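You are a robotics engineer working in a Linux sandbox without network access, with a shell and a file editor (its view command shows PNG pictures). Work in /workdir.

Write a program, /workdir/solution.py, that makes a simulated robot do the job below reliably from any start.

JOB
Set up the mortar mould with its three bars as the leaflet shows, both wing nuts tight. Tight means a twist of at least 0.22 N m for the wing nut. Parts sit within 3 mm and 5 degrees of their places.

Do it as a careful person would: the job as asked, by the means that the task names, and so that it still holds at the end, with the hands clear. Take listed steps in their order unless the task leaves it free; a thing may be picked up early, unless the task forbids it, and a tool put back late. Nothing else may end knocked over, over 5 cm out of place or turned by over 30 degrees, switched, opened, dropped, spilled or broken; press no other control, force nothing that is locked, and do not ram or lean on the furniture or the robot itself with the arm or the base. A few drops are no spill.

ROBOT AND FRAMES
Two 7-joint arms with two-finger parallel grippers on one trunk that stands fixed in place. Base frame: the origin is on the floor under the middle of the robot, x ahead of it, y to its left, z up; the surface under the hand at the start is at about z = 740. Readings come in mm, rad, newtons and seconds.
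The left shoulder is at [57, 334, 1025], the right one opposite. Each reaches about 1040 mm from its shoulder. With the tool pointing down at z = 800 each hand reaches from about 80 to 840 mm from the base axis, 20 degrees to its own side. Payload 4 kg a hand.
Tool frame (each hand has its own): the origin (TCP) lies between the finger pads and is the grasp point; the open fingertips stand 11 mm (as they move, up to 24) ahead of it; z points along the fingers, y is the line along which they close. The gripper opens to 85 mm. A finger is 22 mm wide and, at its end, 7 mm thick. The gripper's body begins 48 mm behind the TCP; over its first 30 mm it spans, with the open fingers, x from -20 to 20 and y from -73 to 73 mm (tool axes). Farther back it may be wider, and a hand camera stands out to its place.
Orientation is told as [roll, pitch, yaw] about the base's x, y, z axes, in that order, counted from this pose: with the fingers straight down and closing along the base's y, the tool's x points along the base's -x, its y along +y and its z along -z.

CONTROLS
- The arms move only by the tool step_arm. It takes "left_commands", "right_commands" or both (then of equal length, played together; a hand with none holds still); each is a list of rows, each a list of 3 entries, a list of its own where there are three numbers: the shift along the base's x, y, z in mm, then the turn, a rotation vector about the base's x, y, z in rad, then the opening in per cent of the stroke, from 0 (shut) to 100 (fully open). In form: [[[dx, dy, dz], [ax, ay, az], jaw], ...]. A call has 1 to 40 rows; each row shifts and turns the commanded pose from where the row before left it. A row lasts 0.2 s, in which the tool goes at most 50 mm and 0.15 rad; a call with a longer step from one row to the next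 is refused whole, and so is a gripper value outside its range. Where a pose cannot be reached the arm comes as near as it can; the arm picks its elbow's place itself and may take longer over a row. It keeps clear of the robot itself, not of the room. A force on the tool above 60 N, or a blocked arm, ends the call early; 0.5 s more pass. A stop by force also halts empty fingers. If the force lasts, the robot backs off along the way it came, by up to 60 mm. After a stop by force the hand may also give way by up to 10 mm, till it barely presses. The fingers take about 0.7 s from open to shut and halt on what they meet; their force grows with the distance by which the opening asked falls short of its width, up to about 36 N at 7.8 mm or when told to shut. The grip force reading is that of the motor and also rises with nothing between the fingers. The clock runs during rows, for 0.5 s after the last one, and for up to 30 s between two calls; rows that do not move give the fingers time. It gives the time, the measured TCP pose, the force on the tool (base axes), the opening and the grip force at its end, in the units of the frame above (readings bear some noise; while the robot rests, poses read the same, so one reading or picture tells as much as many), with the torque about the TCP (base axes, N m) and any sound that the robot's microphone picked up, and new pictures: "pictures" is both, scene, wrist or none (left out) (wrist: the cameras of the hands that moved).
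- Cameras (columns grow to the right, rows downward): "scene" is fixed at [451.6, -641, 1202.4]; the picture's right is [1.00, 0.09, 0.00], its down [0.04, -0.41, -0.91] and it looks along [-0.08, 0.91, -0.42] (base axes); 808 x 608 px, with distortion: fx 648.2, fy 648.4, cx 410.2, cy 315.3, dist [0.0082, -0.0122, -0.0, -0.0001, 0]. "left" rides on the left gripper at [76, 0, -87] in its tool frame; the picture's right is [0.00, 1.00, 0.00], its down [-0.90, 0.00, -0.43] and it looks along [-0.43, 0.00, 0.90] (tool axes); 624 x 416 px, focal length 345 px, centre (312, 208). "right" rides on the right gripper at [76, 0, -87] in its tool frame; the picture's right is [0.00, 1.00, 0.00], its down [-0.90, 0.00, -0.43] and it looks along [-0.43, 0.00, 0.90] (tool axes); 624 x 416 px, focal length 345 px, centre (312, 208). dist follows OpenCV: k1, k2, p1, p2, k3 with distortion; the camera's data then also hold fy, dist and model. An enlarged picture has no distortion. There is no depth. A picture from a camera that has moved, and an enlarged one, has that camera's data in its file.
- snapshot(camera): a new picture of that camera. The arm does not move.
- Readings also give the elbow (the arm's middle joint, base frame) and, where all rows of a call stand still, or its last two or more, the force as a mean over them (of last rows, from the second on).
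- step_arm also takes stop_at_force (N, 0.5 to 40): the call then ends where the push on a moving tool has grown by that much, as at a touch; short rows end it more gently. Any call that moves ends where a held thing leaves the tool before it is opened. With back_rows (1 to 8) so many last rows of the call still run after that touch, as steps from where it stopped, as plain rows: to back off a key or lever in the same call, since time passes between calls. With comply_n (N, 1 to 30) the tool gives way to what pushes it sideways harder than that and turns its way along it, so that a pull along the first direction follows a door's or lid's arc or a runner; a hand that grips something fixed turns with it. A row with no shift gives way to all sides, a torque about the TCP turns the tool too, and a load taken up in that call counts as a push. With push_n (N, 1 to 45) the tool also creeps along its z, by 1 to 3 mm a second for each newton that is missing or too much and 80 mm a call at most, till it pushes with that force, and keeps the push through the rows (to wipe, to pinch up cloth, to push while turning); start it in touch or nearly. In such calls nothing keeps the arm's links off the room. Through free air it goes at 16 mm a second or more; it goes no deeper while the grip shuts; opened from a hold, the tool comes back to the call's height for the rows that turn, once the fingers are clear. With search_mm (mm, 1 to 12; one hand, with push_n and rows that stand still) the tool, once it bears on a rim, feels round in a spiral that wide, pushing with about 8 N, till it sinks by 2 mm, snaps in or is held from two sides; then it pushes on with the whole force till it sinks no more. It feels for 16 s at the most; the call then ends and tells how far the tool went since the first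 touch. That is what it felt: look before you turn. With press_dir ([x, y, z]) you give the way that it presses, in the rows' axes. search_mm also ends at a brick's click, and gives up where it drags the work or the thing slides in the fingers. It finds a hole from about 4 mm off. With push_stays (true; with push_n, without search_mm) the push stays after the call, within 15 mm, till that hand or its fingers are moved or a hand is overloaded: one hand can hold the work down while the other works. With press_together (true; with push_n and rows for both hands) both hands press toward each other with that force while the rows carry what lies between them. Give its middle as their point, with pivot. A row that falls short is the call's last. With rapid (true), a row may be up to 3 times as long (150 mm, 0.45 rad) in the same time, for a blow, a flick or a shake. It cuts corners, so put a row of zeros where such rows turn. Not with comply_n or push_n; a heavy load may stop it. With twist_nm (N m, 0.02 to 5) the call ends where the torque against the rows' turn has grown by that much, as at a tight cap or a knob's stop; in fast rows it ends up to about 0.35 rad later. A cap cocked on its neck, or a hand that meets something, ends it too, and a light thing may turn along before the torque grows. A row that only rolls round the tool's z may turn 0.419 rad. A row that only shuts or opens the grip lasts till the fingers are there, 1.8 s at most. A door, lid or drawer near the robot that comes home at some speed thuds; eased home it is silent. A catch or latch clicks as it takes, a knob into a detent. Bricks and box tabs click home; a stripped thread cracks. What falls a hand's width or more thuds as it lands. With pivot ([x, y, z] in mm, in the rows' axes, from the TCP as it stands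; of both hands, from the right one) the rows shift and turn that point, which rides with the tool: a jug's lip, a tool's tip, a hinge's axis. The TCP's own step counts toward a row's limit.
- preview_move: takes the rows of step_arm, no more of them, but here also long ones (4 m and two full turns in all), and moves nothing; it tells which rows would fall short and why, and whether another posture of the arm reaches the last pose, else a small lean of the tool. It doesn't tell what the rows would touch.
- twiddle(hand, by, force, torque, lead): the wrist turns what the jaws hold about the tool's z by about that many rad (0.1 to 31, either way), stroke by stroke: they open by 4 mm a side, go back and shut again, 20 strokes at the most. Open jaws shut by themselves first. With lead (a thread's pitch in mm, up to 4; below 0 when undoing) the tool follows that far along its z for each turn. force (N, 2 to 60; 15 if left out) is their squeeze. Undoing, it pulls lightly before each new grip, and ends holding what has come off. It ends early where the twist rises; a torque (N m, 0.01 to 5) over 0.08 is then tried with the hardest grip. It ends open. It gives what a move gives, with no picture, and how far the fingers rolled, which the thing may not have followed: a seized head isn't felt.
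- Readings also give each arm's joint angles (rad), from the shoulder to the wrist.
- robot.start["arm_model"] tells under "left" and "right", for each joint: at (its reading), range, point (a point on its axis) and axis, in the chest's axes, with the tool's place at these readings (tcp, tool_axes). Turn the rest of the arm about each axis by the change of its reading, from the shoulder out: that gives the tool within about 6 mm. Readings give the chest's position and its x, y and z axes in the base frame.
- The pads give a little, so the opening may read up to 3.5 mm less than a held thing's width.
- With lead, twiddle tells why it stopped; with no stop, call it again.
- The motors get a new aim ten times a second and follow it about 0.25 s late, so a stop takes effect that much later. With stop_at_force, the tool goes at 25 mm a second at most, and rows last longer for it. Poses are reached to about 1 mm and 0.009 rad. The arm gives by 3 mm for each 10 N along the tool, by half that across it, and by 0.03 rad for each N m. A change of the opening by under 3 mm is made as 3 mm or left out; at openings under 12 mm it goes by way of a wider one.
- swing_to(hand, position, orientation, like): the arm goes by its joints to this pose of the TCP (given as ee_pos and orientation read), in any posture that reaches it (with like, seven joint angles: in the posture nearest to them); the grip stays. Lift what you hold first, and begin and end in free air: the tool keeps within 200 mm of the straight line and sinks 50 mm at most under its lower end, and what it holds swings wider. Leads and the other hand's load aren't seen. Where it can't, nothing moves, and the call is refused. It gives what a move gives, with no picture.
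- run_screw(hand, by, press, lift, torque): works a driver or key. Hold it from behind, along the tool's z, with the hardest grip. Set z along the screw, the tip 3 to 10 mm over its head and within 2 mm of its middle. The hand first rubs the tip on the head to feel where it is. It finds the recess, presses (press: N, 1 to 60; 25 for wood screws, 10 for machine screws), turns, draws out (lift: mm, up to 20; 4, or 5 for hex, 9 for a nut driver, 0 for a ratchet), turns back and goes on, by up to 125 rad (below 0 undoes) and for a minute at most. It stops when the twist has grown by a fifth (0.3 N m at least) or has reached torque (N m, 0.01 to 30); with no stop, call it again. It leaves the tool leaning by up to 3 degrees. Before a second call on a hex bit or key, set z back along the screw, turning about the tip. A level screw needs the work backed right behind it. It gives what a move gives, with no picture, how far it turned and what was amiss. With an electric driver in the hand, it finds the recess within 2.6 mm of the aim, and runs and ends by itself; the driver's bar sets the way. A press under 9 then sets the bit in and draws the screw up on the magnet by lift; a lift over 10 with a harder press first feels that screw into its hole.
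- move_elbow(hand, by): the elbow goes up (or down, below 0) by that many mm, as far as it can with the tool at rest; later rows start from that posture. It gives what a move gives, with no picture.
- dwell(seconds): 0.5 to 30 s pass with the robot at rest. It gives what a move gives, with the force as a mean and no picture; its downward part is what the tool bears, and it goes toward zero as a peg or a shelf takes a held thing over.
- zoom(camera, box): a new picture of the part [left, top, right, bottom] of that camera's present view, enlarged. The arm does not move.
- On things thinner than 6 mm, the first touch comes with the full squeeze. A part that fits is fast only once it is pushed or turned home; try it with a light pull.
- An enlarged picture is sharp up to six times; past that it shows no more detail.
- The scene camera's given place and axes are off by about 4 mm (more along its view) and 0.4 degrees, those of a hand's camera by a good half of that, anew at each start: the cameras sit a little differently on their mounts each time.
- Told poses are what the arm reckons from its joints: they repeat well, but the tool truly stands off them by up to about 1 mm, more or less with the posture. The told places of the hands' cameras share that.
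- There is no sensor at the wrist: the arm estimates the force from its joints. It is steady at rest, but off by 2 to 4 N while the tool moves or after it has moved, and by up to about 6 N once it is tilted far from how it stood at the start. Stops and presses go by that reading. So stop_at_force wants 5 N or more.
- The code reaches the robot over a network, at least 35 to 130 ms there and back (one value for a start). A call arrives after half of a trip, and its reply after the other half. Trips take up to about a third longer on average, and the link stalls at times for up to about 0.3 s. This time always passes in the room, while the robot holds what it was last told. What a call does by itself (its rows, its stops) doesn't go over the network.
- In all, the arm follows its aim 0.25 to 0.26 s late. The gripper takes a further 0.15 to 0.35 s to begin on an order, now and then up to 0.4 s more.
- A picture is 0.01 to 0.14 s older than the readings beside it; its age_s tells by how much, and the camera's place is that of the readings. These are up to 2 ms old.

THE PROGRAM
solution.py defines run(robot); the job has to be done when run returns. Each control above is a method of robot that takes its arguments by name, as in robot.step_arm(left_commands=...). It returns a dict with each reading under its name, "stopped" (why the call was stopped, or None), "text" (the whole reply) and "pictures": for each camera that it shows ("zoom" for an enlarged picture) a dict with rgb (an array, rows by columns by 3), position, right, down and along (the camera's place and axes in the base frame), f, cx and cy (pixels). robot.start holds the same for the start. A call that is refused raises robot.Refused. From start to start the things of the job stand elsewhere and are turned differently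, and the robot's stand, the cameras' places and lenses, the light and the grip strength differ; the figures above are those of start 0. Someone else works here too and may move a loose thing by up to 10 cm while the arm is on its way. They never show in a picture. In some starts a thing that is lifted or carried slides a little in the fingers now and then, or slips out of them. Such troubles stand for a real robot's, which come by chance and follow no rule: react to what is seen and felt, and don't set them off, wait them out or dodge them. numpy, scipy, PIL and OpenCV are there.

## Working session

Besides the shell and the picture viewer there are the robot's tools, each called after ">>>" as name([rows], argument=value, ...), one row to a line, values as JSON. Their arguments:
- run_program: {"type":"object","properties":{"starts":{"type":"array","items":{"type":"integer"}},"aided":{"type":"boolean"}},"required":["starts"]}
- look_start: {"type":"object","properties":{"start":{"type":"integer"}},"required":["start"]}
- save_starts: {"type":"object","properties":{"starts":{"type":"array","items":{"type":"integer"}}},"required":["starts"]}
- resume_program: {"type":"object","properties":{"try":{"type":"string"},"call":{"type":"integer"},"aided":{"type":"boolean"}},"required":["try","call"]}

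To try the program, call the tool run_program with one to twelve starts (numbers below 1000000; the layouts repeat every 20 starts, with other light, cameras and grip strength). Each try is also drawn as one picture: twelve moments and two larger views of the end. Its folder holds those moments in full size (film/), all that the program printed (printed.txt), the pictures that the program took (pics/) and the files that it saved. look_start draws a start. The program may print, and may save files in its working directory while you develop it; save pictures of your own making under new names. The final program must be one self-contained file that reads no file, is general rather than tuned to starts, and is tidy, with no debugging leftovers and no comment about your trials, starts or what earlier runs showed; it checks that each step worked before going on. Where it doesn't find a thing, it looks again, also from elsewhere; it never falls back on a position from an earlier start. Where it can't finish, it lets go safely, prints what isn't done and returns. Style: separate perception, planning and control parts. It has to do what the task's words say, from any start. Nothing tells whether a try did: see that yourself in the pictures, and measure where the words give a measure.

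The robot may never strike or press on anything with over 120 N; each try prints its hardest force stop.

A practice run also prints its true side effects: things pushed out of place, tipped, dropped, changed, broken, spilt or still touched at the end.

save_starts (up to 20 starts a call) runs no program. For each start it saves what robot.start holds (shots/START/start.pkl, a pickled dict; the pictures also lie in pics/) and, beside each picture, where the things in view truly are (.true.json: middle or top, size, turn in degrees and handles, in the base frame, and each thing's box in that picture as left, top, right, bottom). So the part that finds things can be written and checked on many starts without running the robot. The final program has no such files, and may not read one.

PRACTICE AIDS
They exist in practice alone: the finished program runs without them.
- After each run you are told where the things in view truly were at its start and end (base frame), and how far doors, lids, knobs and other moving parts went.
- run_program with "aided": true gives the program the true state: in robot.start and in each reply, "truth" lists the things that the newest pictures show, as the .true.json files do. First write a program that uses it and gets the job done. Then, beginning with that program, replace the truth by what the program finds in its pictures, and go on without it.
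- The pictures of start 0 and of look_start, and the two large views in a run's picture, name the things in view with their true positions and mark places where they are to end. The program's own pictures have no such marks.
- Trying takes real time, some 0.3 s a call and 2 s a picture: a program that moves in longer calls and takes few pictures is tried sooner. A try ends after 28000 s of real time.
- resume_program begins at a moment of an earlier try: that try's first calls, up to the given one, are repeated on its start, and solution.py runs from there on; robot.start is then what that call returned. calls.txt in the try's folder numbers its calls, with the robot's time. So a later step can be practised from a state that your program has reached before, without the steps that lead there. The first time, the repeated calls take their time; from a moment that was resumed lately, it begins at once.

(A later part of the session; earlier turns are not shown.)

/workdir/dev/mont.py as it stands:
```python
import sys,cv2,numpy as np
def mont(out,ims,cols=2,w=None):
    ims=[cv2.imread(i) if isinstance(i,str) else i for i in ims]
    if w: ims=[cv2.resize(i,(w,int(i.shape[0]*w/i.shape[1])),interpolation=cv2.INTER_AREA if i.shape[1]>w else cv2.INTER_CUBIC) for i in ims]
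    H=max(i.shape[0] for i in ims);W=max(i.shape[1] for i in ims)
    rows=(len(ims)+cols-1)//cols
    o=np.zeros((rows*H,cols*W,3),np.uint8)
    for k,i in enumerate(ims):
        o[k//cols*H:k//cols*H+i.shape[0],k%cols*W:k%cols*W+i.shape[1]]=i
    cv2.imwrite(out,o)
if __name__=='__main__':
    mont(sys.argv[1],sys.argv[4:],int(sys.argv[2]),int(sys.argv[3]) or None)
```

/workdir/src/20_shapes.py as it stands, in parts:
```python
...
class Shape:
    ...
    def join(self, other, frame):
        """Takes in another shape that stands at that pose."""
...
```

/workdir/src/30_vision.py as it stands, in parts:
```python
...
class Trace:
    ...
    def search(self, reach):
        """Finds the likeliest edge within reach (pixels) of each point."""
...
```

View /workdir/runs/042_start37/film.png

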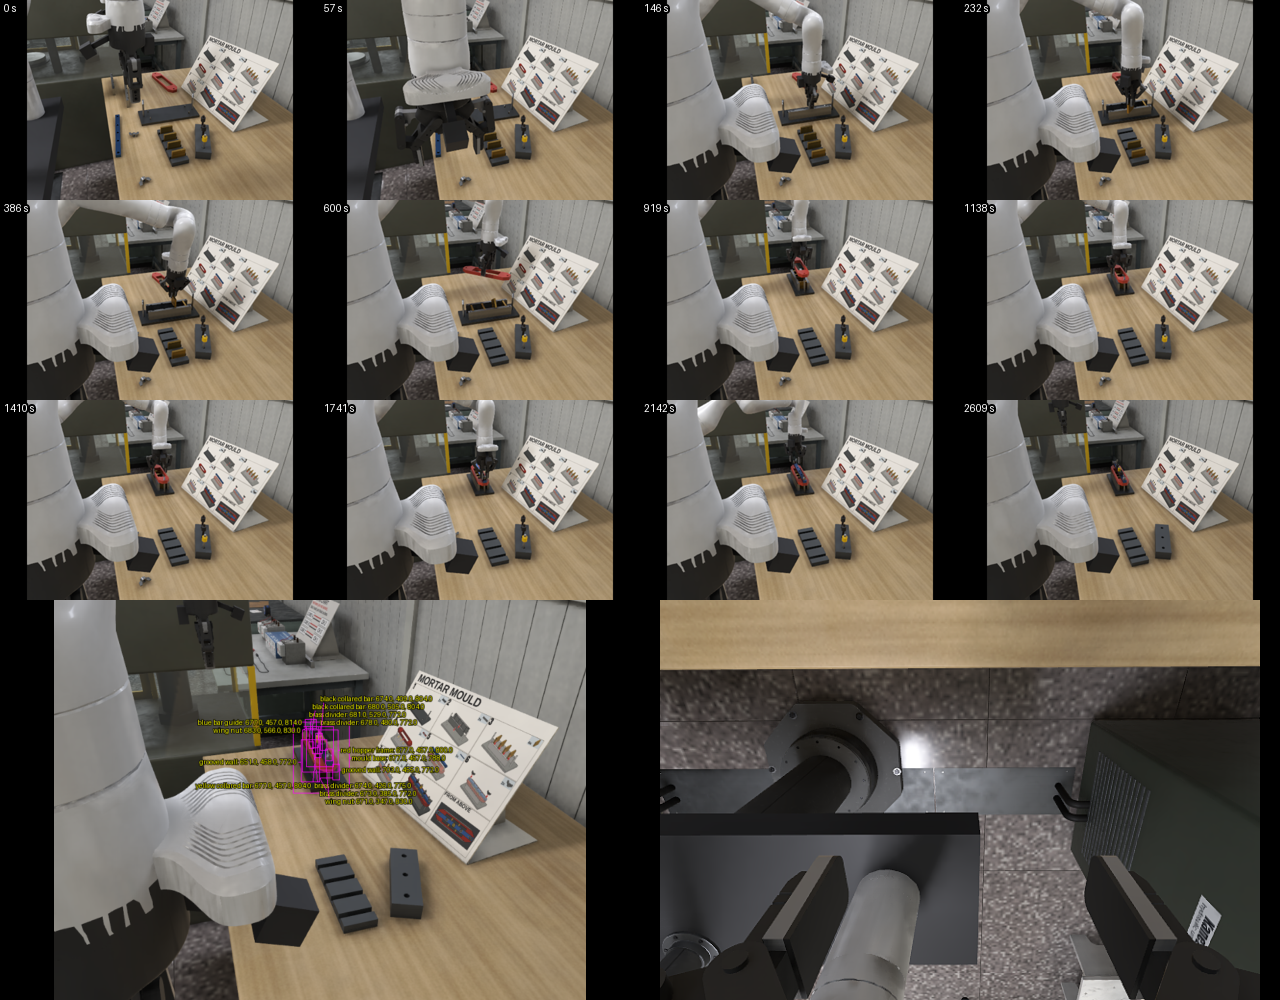

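```bash
cd /workdir; W=210 ./lg runs/042_start37 | awk '/^282 570s #144/,/== 7/' | grep -v "follow_load\|follow_mould" | head -60; W=130 ./lg runs/042_start37 | awk '/^282 570s #144/,/== 7/' | grep  "follow_load\|follow_mould" | awk 'NR%3!=1' | head -24; cd runs/042_start37/dbg; python3 ../../../dev/mont.py /tmp/a.png 2 936 100.jpg 111.jpg 118.jpg 124.jpg
```

```text
296 597s PRINT Setback with the hopper frame: the hopper frame does not go in.
305 612s set down hopper frame [704.8 463.2 740.0 | 0.0 0.0 100.8]
308 619s plan 0.1s hopper frame left 0.15 grip[0.0 0.0 24.0 | 180.0 0.0 180.0] 0
312 625s #156 follow hopper frame sup 0.93 n393 [-1. -0.7 -0.2 -0.1 1.4 1.1]
314 628s #157 follow hopper frame sup 0.92 n365 [ 0.1 -0.1 0.1 -0.1 0.9 0. ]
317 634s picked F[ 0.6 -1.2 -3.7] M[0.26 0.09 0.05] op56.0 q7 1.44
326 652s ! step_arm stopped in row 3 (left hand): it sank and bears again, or is held from two sides; the commanded pose is now the measured one [] [630.6, 153.2, 849.3] [2.6, -0.9, -3.4] False
326 652s search ['the left tool went since the first touch: [-3.4, -1.0, -10.4]', 'stopped in row 3 (left hand): it sank and bears again, or is held from two sides; the commanded pose is now the measured one'] 
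331 659s ! step_arm stopped in row 4 (left hand): the arm was blocked; the commanded pose is now the measured one [] [634.0, 155.8, 856.4] [-5.5, 1.5, -1.8] False
331 659s PRINT Setback with the hopper frame: the left arm stopped: stopped in row 4 (left hand): the arm was blocked; the commanded pose is now the measured one.
340 674s set down hopper frame [705.8 462.5 740.0 | -0.0 0.0 100.9]
343 681s plan 0.2s hopper frame left 0.16 grip[0.0 0.0 24.0 | 180.0 0.0 180.0] 0
347 686s #171 follow hopper frame sup 0.91 n385 [-0.5 0.7 -0.3 0.1 1.4 -2.9]
349 690s #172 follow hopper frame sup 0.92 n367 [ 0.1 -0.1 0.1 -0.1 1.1 -0.6]
352 696s picked F[ 1.1 -1. -3.9] M[ 0.14 0.16 -0.02] op56.0 q7 1.46
360 711s ! step_arm stopped in row 3 (left hand): it sank and bears again, or is held from two sides; the commanded pose is now the measured one [] [631.2, 155.4, 831.5] [1.8, 1.4, -0.6] False
360 711s search ['the left tool went since the first touch: [-1.4, 0.3, -28.5]', 'stops so far: 1', 'stopped in row 3 (left hand): it sank and bears again, or is held from two sides; the commanded pose is now t
368 725s ! step_arm stopped in row 3 (left hand): it sank and bears again, or is held from two sides; the commanded pose is now the measured one [] [631.4, 155.7, 830.7] [1.1, 1.3, -1.0] False
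368 725s search ['the left tool went since the first touch: [-0.7, 0.2, -6.8]', 'stops so far: 1', 'stopped in row 3 (left hand): it sank and bears again, or is held from two sides; the commanded pose is now th
387 759s ! step_arm stopped in row 3 (left hand): it sank and bears again, or is held from two sides; the commanded pose is now the measured one [] [632.6, 152.4, 850.0] [1.9, -0.7, 0.4] False
387 759s search ['the left tool went since the first touch: [-3.4, -1.9, -10.5]', 'stops so far: 1', 'stopped in row 3 (left hand): it sank and bears again, or is held from two sides; the commanded pose is now 
392 767s ! step_arm stopped in row 4 (left hand): the arm was blocked; the commanded pose is now the measured one [] [634.4, 156.3, 851.4] [-0.5, -1.7, -8.3] False
392 767s PRINT Setback with the hopper frame: the left arm stopped: stopped in row 4 (left hand): the arm was blocked; the commanded pose is now the measured one.
398 777s PRINT Setback with the hopper frame: the left arm stopped: the hopper frame slipped out.
413 810s revise2 edge 630.00 3 views; lost ['hopper frame']
413 810s accept mould base 0.28 [677.1 456.6 740.0 | 0.0 0.0 86.9] | rejected mould base 0.21 mould base 0.15 mould base 0.14
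413 810s accept | rejected hopper frame 0.13
413 810s accept hopper frame 0.66 [705.7 460.5 805.6 | 1.3 7.3 -78.1] | rejected hopper frame 0.66 hopper frame 0.14 hopper frame 0.13
413 810s searched in 11s; lost []
413 810s plan 0.3s hopper frame left 0.30 grip[0.0 0.0 24.0 | 180.0 0.0 180.0] 0
417 831s #204 follow hopper frame sup 0.95 n397 [ 0.2 -0. -0.1 0. 1.3 -1.1]
419 834s #205 follow hopper frame sup 0.95 n350 [-0.2 0. 0.3 -0.1 0.4 0. ]
422 840s picked F[ 0.5 0.5 -2.3] M[-0.08 0.15 0.02] op56.0 q7 -1.47
468 933s PRINT Setback with the hopper frame: the hopper frame does not go in.
477 951s set down hopper frame [705.8 460.4 805.8 | 1.3 7.4 -78.2]
480 960s plan 0.3s hopper frame left 0.30 grip[0.0 0.0 24.0 | 180.0 0.0 180.0] 0
484 966s #246 follow hopper frame sup 0.95 n399 [ 0. -0.2 -0.2 -0.3 0.1 2.7]
486 970s #247 follow hopper frame sup 0.95 n356 [ 0.1 0.3 0.1 -0. -0.7 0.2]
489 976s picked F[-0.1 -0.1 -3. ] M[-0.05 0.01 0.01] op56.0 q7 -1.53
541 1076s PRINT Setback with the hopper frame: the hopper frame does not go in.
550 1094s set down hopper frame [705.9 460.3 805.6 | 1.3 7.4 -78.0]
553 1104s plan 0.3s hopper frame left 0.31 grip[0.0 0.0 24.0 | 180.0 0.0 180.0] 0
557 1110s #288 follow hopper frame sup 0.69 n398 [ 0.3 -0.1 -2.3 -0.3 -1. -0.4]
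559 1113s #289 follow hopper frame sup 0.66 n361 [ 0.3 0. -0.6 -0.4 -0.8 0.1]
562 1119s picked F[ 1.3 -1. -3.8] M[0.07 0.17 0.02] op56.4 q7 -1.52
609 1214s PRINT Setback with the hopper frame: the hopper frame does not go in.
618 1231s set down hopper frame [706.0 460.1 802.7 | 1.3 7.3 -78.0]
621 1241s plan 0.3s hopper frame left 0.30 grip[0.0 0.0 24.0 | 180.0 0.0 180.0] 0
625 1247s #330 follow hopper frame sup 0.94 n397 [-0.9 -0.1 3.1 0.4 0.4 -0.1]
627 1250s #331 follow hopper frame sup 0.94 n357 [-0. 0. -0.2 0.5 1.5 0.2]
630 1256s picked F[ 1.4 -2.4 -2.9] M[-0.08 0.27 -0.02] op56.0 q7 -1.52
678 1352s PRINT Setback with the hopper frame: the hopper frame does not go in.
687 1369s set down hopper frame [705.7 460.5 805.6 | 1.3 7.4 -78.0]
690 1379s plan 0.3s hopper frame left 0.30 grip[0.0 0.0 24.0 | 180.0 0.0 180.0] 0
694 1385s #372 follow hopper frame sup 0.70 n399 [ 0.5 -0.2 -2.4 0. -0.8 -3. ]
696 1388s #373 follow hopper frame sup 0.66 n361 [-0.1 0.2 -0.5 -0.3 -1. 0.1]
699 1394s picked F[ 0. 0.2 -4.1] M[-0.03 0. -0.07] op56.4 q7 -1.52
741 1482s PRINT Setback with the hopper frame: the hopper frame does not go in.
750 1500s set down hopper frame [705.8 460.6 802.7 | 1.3 7.3 -78.2]
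753 1510s plan 0.3s hopper frame left 0.29 grip[0.0 0.0 24.0 | 180.0 0.0 180.0] 0
282 570s #145 follow_mould mould sup 0.40 n465 [-0.1 0.2 0.7 0. -0.1 -0.5]
288 582s #146 follow_load hopper frame sup 0.96 n307 [-0.1 0. 0. 0.4 12.2 0.2]
288 582s #148 follow_mould mould sup 0.48 n539 [-0.2 0.2 0.9 -0.2 0.1 -3.6]
292 586s #149 follow_load hopper frame sup 0.96 n306 [-0. -0. -0. -0.2 -0. -0. ]
292 586s #151 follow_mould mould sup 0.51 n540 [-0. -0.2 1.1 -0.1 -0. 1.2]
299 603s #152 follow_load hopper frame sup 0.95 n306 [ 0.1 -0. 0.2 -0.6 3.4 0.5]
301 606s #154 follow_load hopper frame sup 0.91 n306 [-0. 0. -0. -0.3 0.5 0. ]
301 606s #155 follow_load hopper frame sup 0.91 n306 [-0. 0. -0. -0.3 0.5 0. ]
320 639s #159 follow_load hopper frame sup 0.96 n286 [ 0.2 -0.1 0.1 -1. 3.4 -0.6]
320 639s #160 follow_mould mould sup 0.54 n630 [-2.3 0.8 3.8 -0.2 -0.1 -4.7]
323 642s #162 follow_load hopper frame sup 0.97 n286 [ 0. 0. 0. 0.3 -1.1 -0. ]
323 642s #163 follow_mould mould sup 0.40 n409 [ 1.2 0.3 1.2 -0.1 -0.1 -5.3]
329 656s #165 follow_load hopper frame sup 0.96 n310 [ -0.7 -0. -0.2 -2.7 109.7 -2.4]
329 656s #166 follow_mould mould sup 0.37 n407 [-0.1 0.1 1.1 -0.1 -0.2 3.4]
334 665s #168 follow_load hopper frame sup 0.96 n318 [-1. -0. 0.1 -3.3 88.1 -1.8]
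336 668s #169 follow_load hopper frame sup 0.92 n318 [-0. -0. 0. -1.6 0.6 0.1]
355 701s #173 follow_load hopper frame sup 0.97 n286 [0.1 0.1 0.2 0.3 3.7 0.1]
355 701s #174 follow_load hopper frame sup 0.97 n286 [0.1 0.1 0.2 0.4 3.7 0.1]
357 703s #176 follow_load hopper frame sup 0.97 n286 [ 0. 0. 0. 0.6 -0.3 -0. ]
357 703s #177 follow_load hopper frame sup 0.97 n286 [ 0. 0. 0. 0.6 -0.3 -0. ]
363 716s #179 follow_load hopper frame sup 0.96 n290 [-0.1 0. 0. 1.5 16.7 -1.1]
363 716s #180 follow_load hopper frame sup 0.96 n290 [-0.1 0. 0. 1.5 16.7 -1.1]
366 718s #182 follow_load hopper frame sup 0.96 n290 [-0. 0. 0. 0.9 0. -0.2]
366 718s #183 follow_load hopper frame sup 0.96 n290 [-0. 0. 0. 0.9 0. -0.2]
```

View /tmp/a.png

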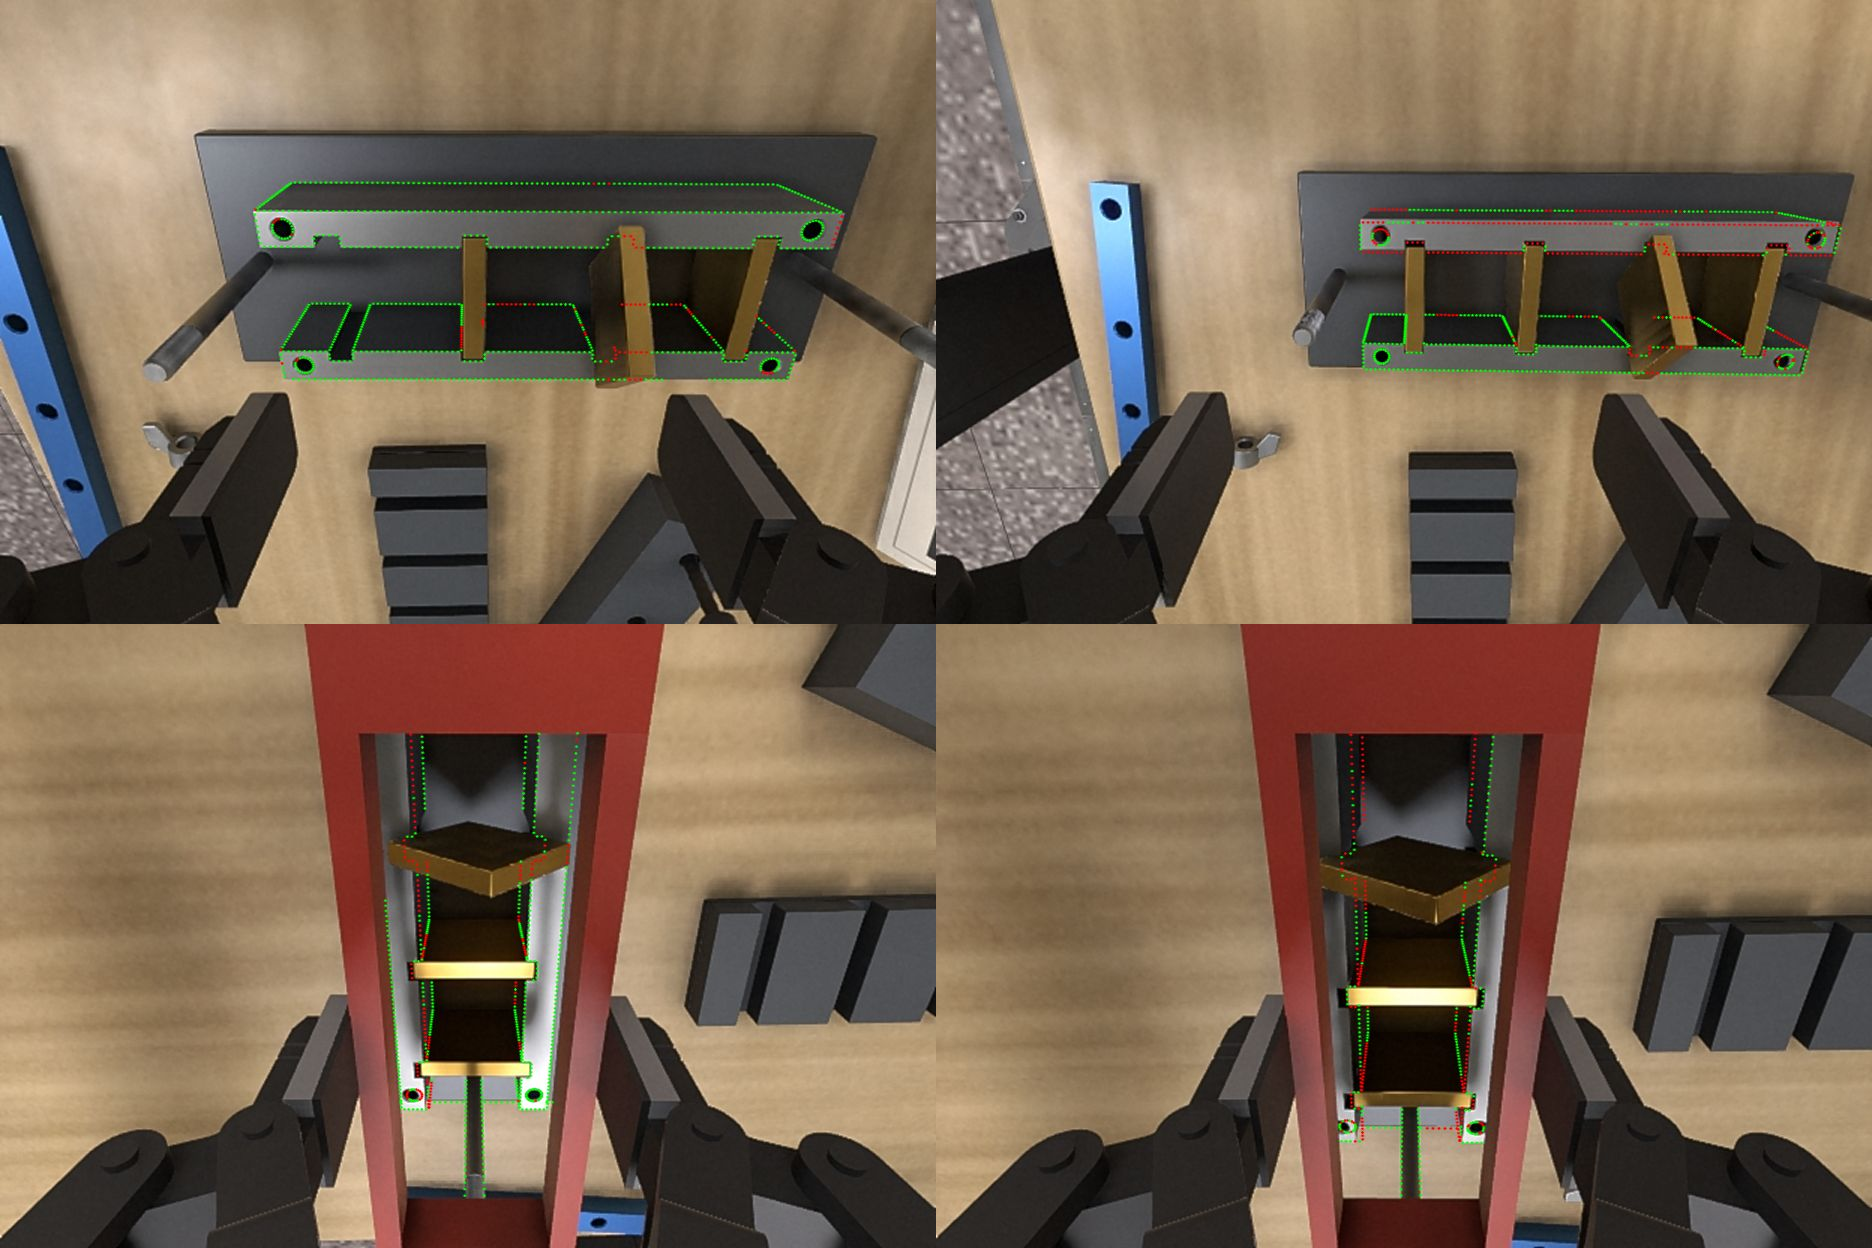

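```bash
cd /workdir; cat > dev/crop.py <<'E'
import sys,cv2,numpy as np
# crop.py run box cols n...
run=sys.argv[1];l,t,r,b=map(int,sys.argv[2].split(','));cols=int(sys.argv[3]);ims=[]
for n in sys.argv[4:]:
    im=cv2.imread('/workdir/runs/%s/dbg/%03d.jpg'%(run,int(n)))[int(t*1.5):int(b*1.5),int(l*1.5):int(r*1.5)]
    w=1860//cols;im=cv2.resize(im,(w,im.shape[0]*w//im.shape[1]),interpolation=cv2.INTER_CUBIC)
    im=(255*(im/255.)**.7).astype('u1');cv2.putText(im,n,(5,20),0,.7,(0,255,255),2);ims.append(im)
while len(ims)%cols:ims.append(ims[0]*0)
cv2.imwrite('/tmp/a.png',np.vstack([np.hstack(ims[i:i+cols]) for i in range(0,len(ims),cols)]))
E
python3 dev/crop.py 042_start37 232,150,392,350 5 30 33 41 44 47 50 54 56 74 84 87 90 94 105 108; cat src/30_vision.py | sed -n '1,191p'
```

```text
# ======================================================================================
# Perception: fitting the models to the edges in a picture
# ======================================================================================


def log_colours(rgb):
    """Two tints, log(red / green) and log(blue / green), and the lightness of each pixel."""
    logs = np.log(cv2.GaussianBlur(rgb, (0, 0), 0.7) + 6)
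    return np.dstack([logs[..., 0] - logs[..., 1], logs[..., 2] - logs[..., 1], logs.mean(axis=2)])


def edge_field(image, floor):
    """Edges as vectors at twice their angle, of length 1 where they are well above the floor."""
    image = np.atleast_3d(image)
    across, down = (ndimage.correlate1d(image, (-1, 0, 1), axis) for axis in (1, 0))
    strength = np.sum(across ** 2 + down ** 2, axis=2, keepdims=True) + floor ** 2
    return np.dstack([np.sum(across ** 2 - down ** 2, axis=2),
                      np.sum(2 * across * down, axis=2)]) / strength


@dataclass
class Camera:
    """A hand's camera: its pose in the tool frame and the colour that it sees the table in."""
    lens: np.ndarray
    wood: np.ndarray = None


class View:
    """A picture of a hand's camera with its pose and the fingers that are in its way."""

    def __init__(self, picture, tool, camera, opening):
        self.rgb = np.ascontiguousarray(picture["rgb"]).astype(np.float32)
        self.tool, self.camera, self.opening = tool, camera, opening
        self.focal = picture["f"]
        self.centre = np.array([picture["cx"], picture["cy"]]) - 0.5
        self.size = np.array(self.rgb.shape[1::-1])
        self.blockers = [solid.moved(tool) for solid in finger_solids(opening) + [PALM]]

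    @property
    def frame(self):
        return self.tool @ self.camera.lens

    @cached_property
    def tints(self):
        return (log_colours(self.rgb) - self.camera.wood).astype(np.float32)

    @cached_property
    def edges(self):
        return edge_field(np.log(cv2.GaussianBlur(self.rgb, (0, 0), 1.0) + 12), 0.12).astype(np.float32)

    def pixels(self, points, frame=None):
        local = apply(inverse(self.frame if frame is None else frame), points)
        return self.centre + self.focal * local[..., :2] / np.maximum(local[..., 2:], 1.0)

    def colours(self, pixels, image=None):
        pixels = np.asarray(pixels, np.float32)
        grid = pixels.reshape(len(pixels), -1, 2)
        values = cv2.remap(self.rgb if image is None else image, grid[..., 0], grid[..., 1],
                           cv2.INTER_LINEAR, borderMode=cv2.BORDER_REPLICATE)
        return values.reshape(*pixels.shape[:-1], -1)

    def shows(self, points, solids=(), fingers=True):
        """Which points are in the picture with nothing in front of them."""
        pixels, eye = self.pixels(points), self.frame[:3, 3]
        clear = np.all((pixels > 3) & (pixels < self.size - 4), axis=1)
        for group, margin in ((self.blockers if fingers else (), 1.0), (solids, -0.25)):
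            for solid in group:
                clear[clear] = solid.entry(eye, points[clear], margin) == 1
        return clear


class Trace:
    """The edges of a shape at a pose, as a view should show them, and what it does show there."""

    STEP = 0.5
    FAINTEST = 2.0

    def __init__(self, view, shape, frame, others=()):
        self.view = view
        points, tangents = shape.outline(apply(inverse(frame), view.frame[:3, 3]), 1 / view.focal)
        keep = view.shows(apply(frame, points), shape.solids_at(frame) + list(others),
                          fingers=shape.name != "pads")
        self.points = points[keep]
        self.pixels = view.pixels(apply(frame, self.points))
        self.along = unit(view.pixels(apply(frame, self.points + 0.1 * tangents[keep])) - self.pixels)
        self.normals = self.along[:, ::-1] * (1, -1)
        self.targets, self.weights = self.pixels, np.zeros(len(self.points))

    def merit(self, frames):
        """For each of the poses: on how many of the points the view has an edge of their slant."""
        if not len(self.points):
            return np.zeros(len(frames))
        points = apply_all(frames, self.points)
        x, y = self.normals.T
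        slant = np.column_stack([x * x - y * y, 2 * x * y])
        return np.sum(self.view.colours(self.view.pixels(points), self.view.edges) * slant, axis=(1, 2))

    def search(self, reach):
        """Finds the likeliest edge within reach (pixels) of each point."""
        if not len(self.points):
            return self
        offsets = np.arange(-reach - 1, reach + 1.01, self.STEP)
        line = self.pixels[:, None] + offsets[:, None] * self.normals[:, None]
        profile = sum(self.view.colours(line + side * self.along[:, None]) for side in (-1, 0, 1)) / 3
        change = np.linalg.norm(profile[:, 2:] - profile[:, :-2], axis=2) / np.sqrt(3)
        left, middle, right = change[:, :-2], change[:, 1:-1], change[:, 2:]
        peaks = (middle >= left) & (middle > right) & (middle > self.FAINTEST)
        merit = peaks * np.sqrt(middle) * np.exp(-0.5 * (offsets[2:-2] / (0.7 * reach)) ** 2)
        rows, best = np.arange(len(change)), merit.argmax(axis=1)
        left, middle, right = left[rows, best], middle[rows, best], right[rows, best]
        fraction = 0.5 * (left - right) / np.minimum(left - 2 * middle + right, -1e-6)
        found = offsets[best + 2] + self.STEP * np.clip(fraction, -1, 1)
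        self.targets = self.pixels + found[:, None] * self.normals
        self.weights = peaks[rows, best] * middle / (middle + 6.0)
        return self

    def misfit(self, frame, camera=None):
        pixels = self.view.pixels(apply(frame, self.points), camera)
        return np.sum((pixels - self.targets) * self.normals, axis=1)


def solve(misfit, weights, start, spread, tolerance):
    """Robust least squares for misfit(x) in pixels, with x known to within spread of zero."""
    steps = np.diag(spread * 1e-3)
    base = misfit(start)
    slopes = np.column_stack([(misfit(start + step) - base) / 1e-3 for step in steps])
    change = np.zeros(len(start))
    for width in (4 * tolerance, 2 * tolerance, tolerance, tolerance, tolerance):
        weight = weights / (1 + ((base + slopes @ change) / width) ** 2) ** 2
        normal = slopes.T @ (weight[:, None] * slopes) + np.eye(len(start))
        change = -np.linalg.solve(normal, slopes.T @ (weight * base) + start / spread)
    return start + change * spread


ON_TABLE = np.array([5.0, 5.0, 0.3, 1e-4, 1e-4, 0.1])


@dataclass
class Fit:
    """A fitted pose, the share of its edge points that the views bear out, and how many are in sight."""
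    frame: np.ndarray
    support: float
    seen: int


def fit(shape, frame, views, spread=ON_TABLE, others=(), reaches=(5, 3, 2), axes=None, trials=None):
    """Moves the shape onto the edges that the views show.

    spread tells how far it may shift along and turn about the axes (a pose; level by default).
    trials are such shifts and turns, of which the best is the one to start from.
    """
    axes = pose(place_of(frame)) if axes is None else axes
    moved = lambda six: axes @ nudges(six[None])[0] @ inverse(axes) @ frame
    six = np.zeros(6)
    if trials is not None:
        frames = axes @ nudges(trials) @ inverse(axes) @ frame
        merit = sum(Trace(view, shape, frame, others).merit(frames) for view in views)
        six = trials[np.argmax(merit * np.exp(-0.02 * np.sum((trials / spread) ** 2, axis=1)))]
    for reach in reaches:
        traces = [Trace(view, shape, moved(six), others).search(reach) for view in views]
        weights = np.concatenate([trace.weights for trace in traces])
        if len(weights) < 6:
            return Fit(frame, 0.0, len(weights))
        misfit = lambda six: np.concatenate([trace.misfit(moved(six)) for trace in traces])
        six = solve(misfit, weights, six, spread, 0.25 * reach)
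    close = np.exp(-0.5 * (misfit(six) / (0.4 * reach)) ** 2)
    return Fit(moved(six), np.mean(np.clip(3 * weights - 0.6, 0, 1) * close), len(weights))


def best_of(fits):
    return max(fits, key=lambda found: found.support)


def lattice(*ranges):
    """All combinations of six numbers, each given as (half its range, its step) or as 0."""
    values = [np.arange(-span[0], span[0] + span[1] / 2, span[1]) if span else [0.0] for span in ranges]
    return np.stack(np.meshgrid(*values), axis=-1).reshape(-1, 6)


def mount_from_pads(views):
    """Corrects a camera's place on its hand by where it sees the open fingers."""
    camera, opening = views[0].camera, views[0].opening
    rgb = np.median([view.rgb for view in views], axis=0)
    picture = {"rgb": rgb, "f": views[0].focal, "cx": views[0].centre[0] + 0.5,
               "cy": views[0].centre[1] + 0.5}
    found = fit(pads_shape(opening), pose(), [View(picture, pose(), camera, opening)],
                np.array([2.5, 2.5, 4.0, 0.004, 0.004, 0.004]), axes=camera.lens, reaches=(4, 3, 2, 2),
                trials=lattice((7.2, 0.6), (7.2, 0.6), (10.5, 1.5), 0, 0, 0))
    camera.lens = inverse(found.frame) @ camera.lens
```

View /tmp/a.png

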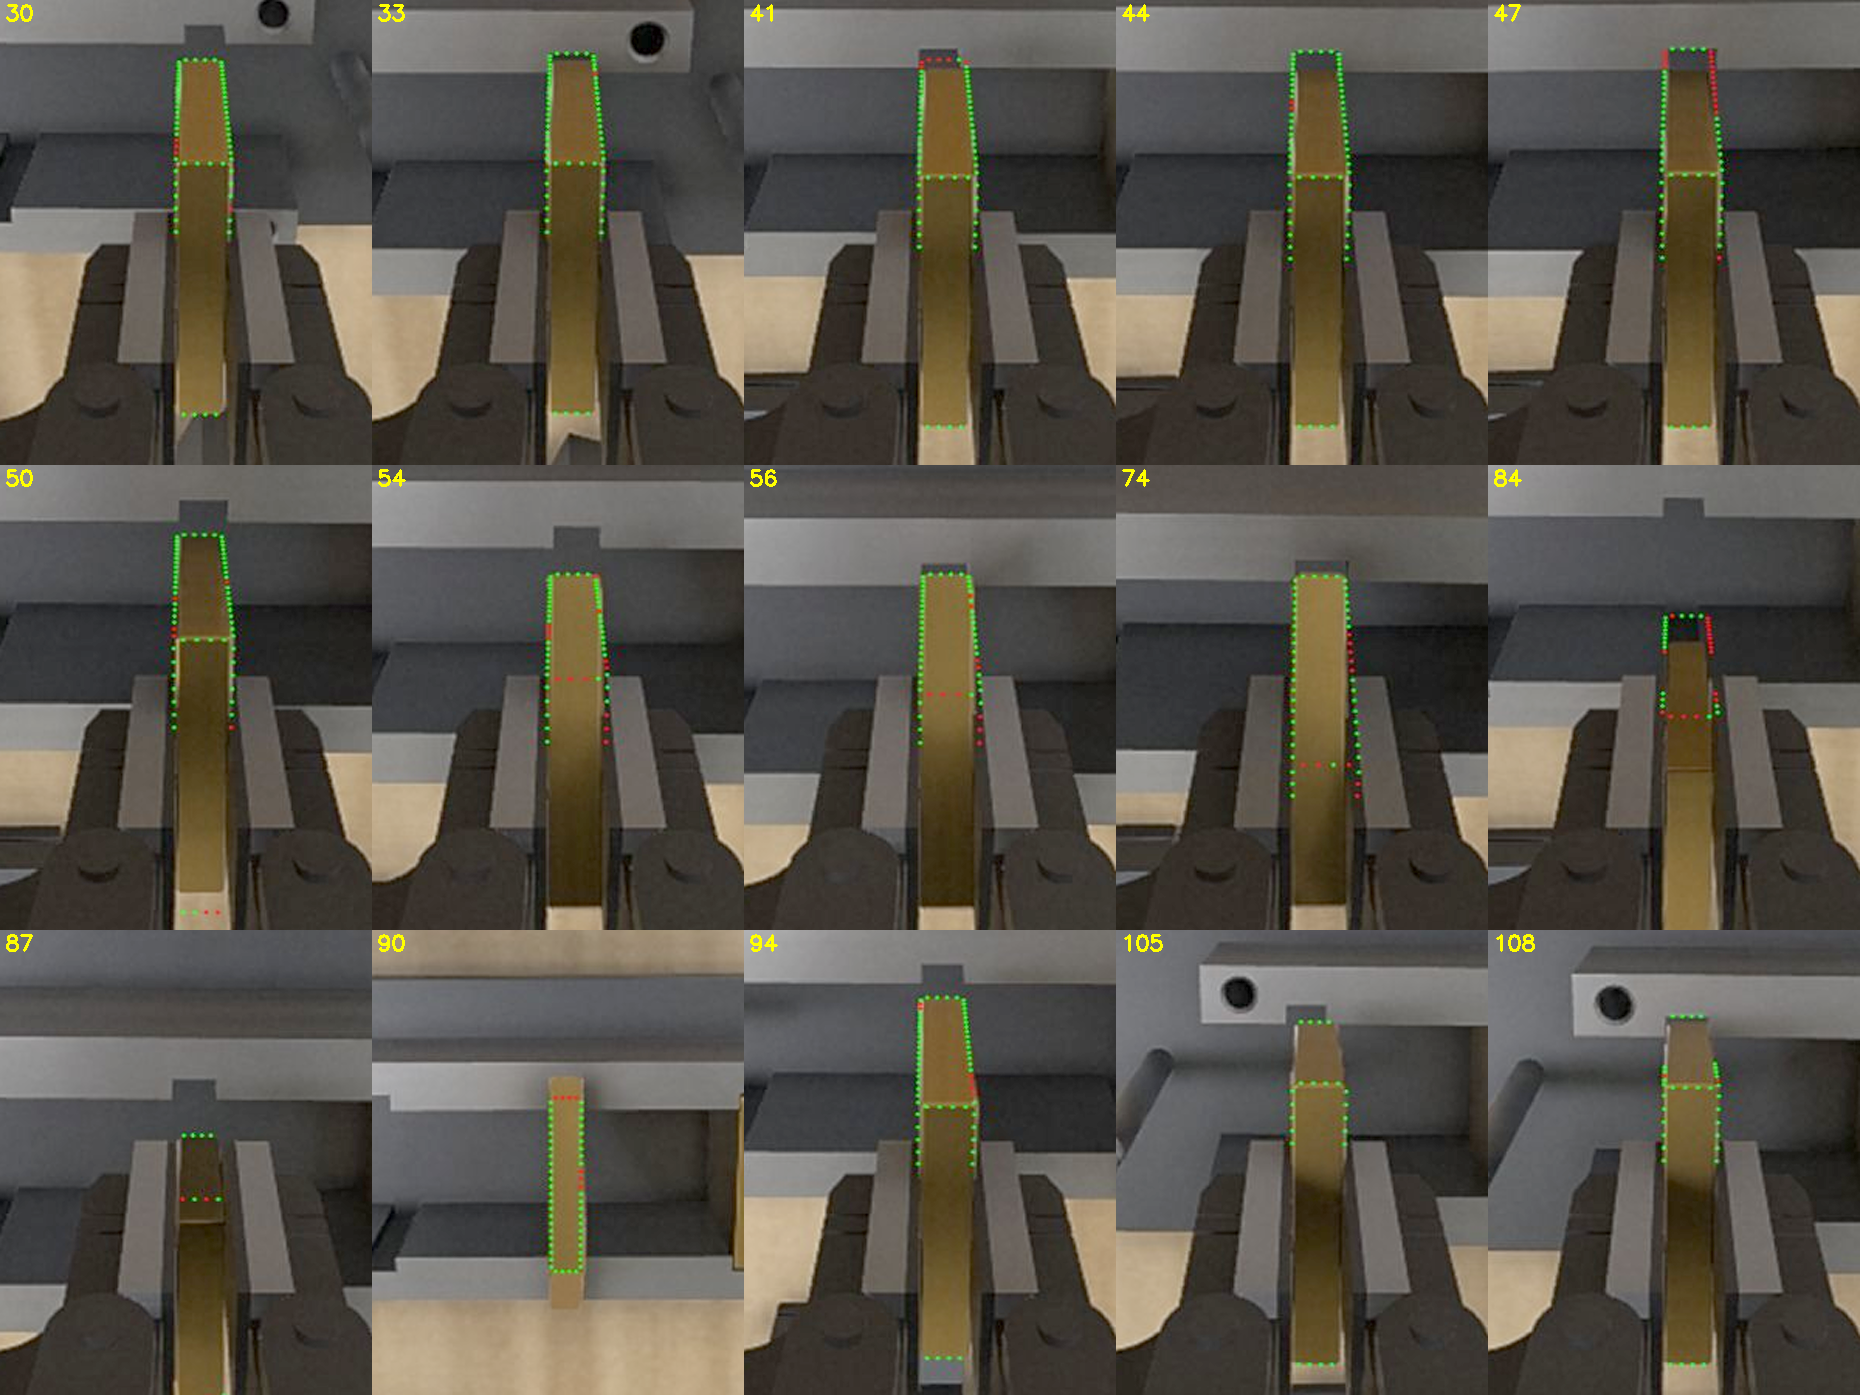

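```bash
cd /workdir; python3 - <<'E'
import glob,re
for d in sorted(glob.glob('runs/04[12]_*')):
    out=[]
    cur=None
    for l in open(d+'/log.txt'):
        m=re.search(r'== (\d+)',l)
        if m:
            cur=int(m.group(1)); 
            if 2<=cur<=5: out.append('|')
        if cur and 2<=cur<=5:
            if 'follow_load' in l and int(re.search(r'#(\d+)',l).group(1)) and True:
                v=[float(x) for x in re.search(r'\[(.*)\]',l).group(1).split()]
                if not out[-1].startswith('L') or out[-1].endswith('.'): out.append('L%.0f'%v[1])
                else: out[-1]+='.'
            if ' search' in l and 'since' in l: out.append('FEEL')
            if 'PRINT' in l: out.append('SETBACK')
    print(d[-2:],' '.join(out)[:200].replace('.',''))
import collections
h=collections.defaultdict(list)
for f in glob.glob('runs/0[2-4]*/log.txt'):
    for l in open(f):
        m=re.search(r's +above_seat ([a-z ]+) (-?[\d.]+)$',l.strip())
        if m:h[m.group(1)].append(float(m.group(2)))
for k,v in h.items():print(k,len(v),[x for x in sorted(v) if x>1.5 and k!='wing nut'])
E
W=200 ./lg runs/042_start34 | awk '/== 2/,/== 6/' | grep -v "follow_mould\|follow_load" | cut -c1-190 | sed -n '1,60p' | grep -v "follow divider"
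```

```text
26 | L-0 L-0 | L1 L0 | L1 L0 | L1 L0
27 | L1 L-3 FEEL L2 L-2 FEEL | L1 L0 | L1 L-3 FEEL L3 L0 | L1 L0
28 | L1 L0 | L0 L0 | L1 L0 | L1 L-0
29 | L1 L-0 | L1 L0 | L0 L0 | L1 L0
30 | L-2 L-0 FEEL L5 L0 | L1 L0 | L1 L-2 FEEL | L0 L-3 FEEL
31 | L2 L0 | L1 L-0 | L0 L0 | L2 L0 FEEL
32 | L1 L-0 FEEL | L1 L-0 | L2 L0 | L1 L0
33 | L1 L-0 | L1 L-0 | L1 L0 | L1 L0
34 | L1 L-4 FEEL L-2 L-3 FEEL L3 L-2 FEEL L-2 L-1 L-1 L3 SETBACK L4 L3 L3 L-1 L-1 L-1 L-1 L1 FEEL SETBACK SETBACK L1 L0 | L1 L0 | L2 L0 | L2 L0
35 | L1 L0 | L1 L0 | L1 L0 | L-1 L-0
36 | L-0 L0 | SETBACK L-2 L-2 FEEL L5 L-1 | L0 L-0 | L-0 L0
37 | L0 L-2 | L-4 L-3 FEEL L-1 L4 L-2 L-1 L-1 L-1 L-2 L-1 L-1 L1 SETBACK L1 L0 FEEL L0 L-1 FEEL | L-1 L0 | L1 L-2 FEEL
38 | L1 L0 | L1 L0 | L1 L0 | L1 L-1
39 | L-2 L2 FEEL | L1 L0 FEEL | L1 L1 | L1 L0
wall 104 [1.72, 1.92, 2.71]
divider 190 [1.77, 2.07, 2.77, 3.64, 12.21, 16.51]
hopper frame 47 [3.15, 6.06]
bar guide 51 [2.02, 2.42, 3.85, 4.17, 4.29, 4.74, 4.99, 5.13, 5.15, 5.18, 5.22]
wing nut 253 []
black bar 66 []
yellow bar 34 [1.79]
76 185s == 2 a divider in its grooves
76 185s plan 0.2s divider left 0.00 grip[0.0 0.0 51.5 | 180.0 0.0 -90.0] 0
85 204s picked F[ 0.5 2. -1.2] M[-0.33 0.32 -0.14] op8.0 q7 -0.89
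96 236s search ['the left tool went since the first touch: [0.4, -0.1, -2.5]'] [433.0, 4.9, 840.0]
104 260s search ['the left tool went since the first touch: [-0.1, 0.1, -1.7]'] [431.8, 8.8, 839.6]
115 287s search ['the left tool went since the first touch: [-0.4, -1.1, -1.5]'] [432.4, 8.6, 838.8]
136 315s inserted [ 0.4 -0.7 24.7 -6.6 -7.5 2.2] F[-3.8 -0.1 15.9] M[-0.01 0.32 0.14] op8.0 q7 0.78
140 321s #61 above_seat divider sup 0.44 n54 [ 0. -0. 0. 0. 0. 9.]
140 321s #62 above_seat divider sup 0.71 n54 [ 0.1 0.3 16.1 -14.5 7.7 -1.8]
140 321s above_seat divider 16.51
140 321s PRINT Setback with a divider in its grooves: the divider stands 17 mm above its seat.
143 327s plan 0.1s divider left 0.82 grip[-0.0 -7.2 53.8 | 180.0 20.0 -90.0] 0
152 343s picked F[ 0.5 0.2 -2.1] M[-0.14 -0.03 -0.15] op8.0 q7 0.38
189 405s search ['the left tool went since the first touch: [1.9, 0.0, -1.7]'] [433.5, -2.6, 822.7]
190 408s inserted [ 0.2 -2. 22.4 8.8 26.5 -0.5] F[-7.1 7.5 22.5] M[-0.03 0.34 0.25] op8.0 q7 0.46
194 414s #90 above_seat divider sup 0.31 n31 [-1.1 -0. 0.1 -0. -0.8 -6.7]
194 414s #91 above_seat divider sup 0.69 n54 [ -0.2 0.1 12.1 -3.6 -17.3 7.3]
194 414s above_seat divider 12.21
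194 414s PRINT Setback with a divider in its grooves: the divider stands 12 mm above its seat.
197 421s plan 0.0s none divider
197 421s plan 0.6s divider right 0.84 grip[-0.0 4.6 47.0 | 180.0 39.7 90.0] 3
197 421s plan 0.2s none divider
197 421s plan 0.6s divider right 0.84 grip[-0.0 4.6 47.0 | 180.0 39.7 90.0] 26
197 421s plan 0.2s none divider
197 421s plan 0.6s divider right 0.84 grip[-0.0 4.6 47.0 | 180.0 39.7 90.0] 40
197 421s plan 0.1s none divider
197 421s plan 0.6s divider right 0.84 grip[-0.0 4.6 47.0 | 180.0 39.7 90.0] 40
197 421s plan 0.1s none divider
197 421s plan 0.6s divider right 0.84 grip[-0.0 4.6 47.0 | 180.0 39.7 90.0] 40
197 421s plan 0.1s none divider
197 421s plan 0.6s divider right 0.84 grip[-0.0 4.6 47.0 | 180.0 39.7 90.0] 40
197 421s plan 0.1s none divider
197 421s plan 0.6s divider right 0.84 grip[-0.0 4.6 47.0 | 180.0 39.7 90.0] 40
197 421s plan 0.1s none divider
197 421s plan 0.6s divider right 0.84 grip[-0.0 4.6 47.0 | 180.0 39.7 90.0] 40
197 421s plan 0.1s none divider
197 421s plan 0.7s divider right 0.84 grip[-0.0 4.6 47.0 | 180.0 39.7 90.0] 43
197 421s plan 0.2s none divider
197 421s plan 0.6s divider right 0.84 grip[-0.0 4.6 47.0 | 180.0 39.7 90.0] 53
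197 421s plan 0.2s none divider
197 421s plan 0.7s divider right 0.84 grip[-0.0 4.6 47.0 | 180.0 39.7 90.0] 56
197 421s plan 0.2s none divider
197 421s plan 0.7s divider right 0.84 grip[-0.0 4.6 47.0 | 180.0 39.7 90.0] 56
197 421s plan 0.2s none divider
197 421s plan 0.7s divider right 0.85 grip[-0.0 4.6 47.0 | 180.0 39.7 90.0] 25
197 421s plan 0.2s none divider
197 421s plan 0.7s divider right 0.85 grip[-0.0 4.6 47.0 | 180.0 39.7 90.0] 38
197 421s plan 0.1s none divider
197 421s plan 0.7s divider right 0.86 grip[-0.0 4.6 47.0 | 180.0 39.7 90.0] 51
197 421s plan 0.2s none divider
197 421s plan 0.7s divider left 0.90 grip[0.0 -4.8 46.9 | -180.0 40.3 -90.0] 3
197 421s plan 0.2s none divider
197 421s plan 0.7s divider left 0.90 grip[0.0 -4.8 46.9 | -180.0 40.3 -90.0] 3
197 421s plan 0.2s none divider
197 421s plan 0.7s divider left 0.90 grip[0.0 -4.8 46.9 | -180.0 40.3 -90.0] 3
197 421s plan 0.2s none divider
```

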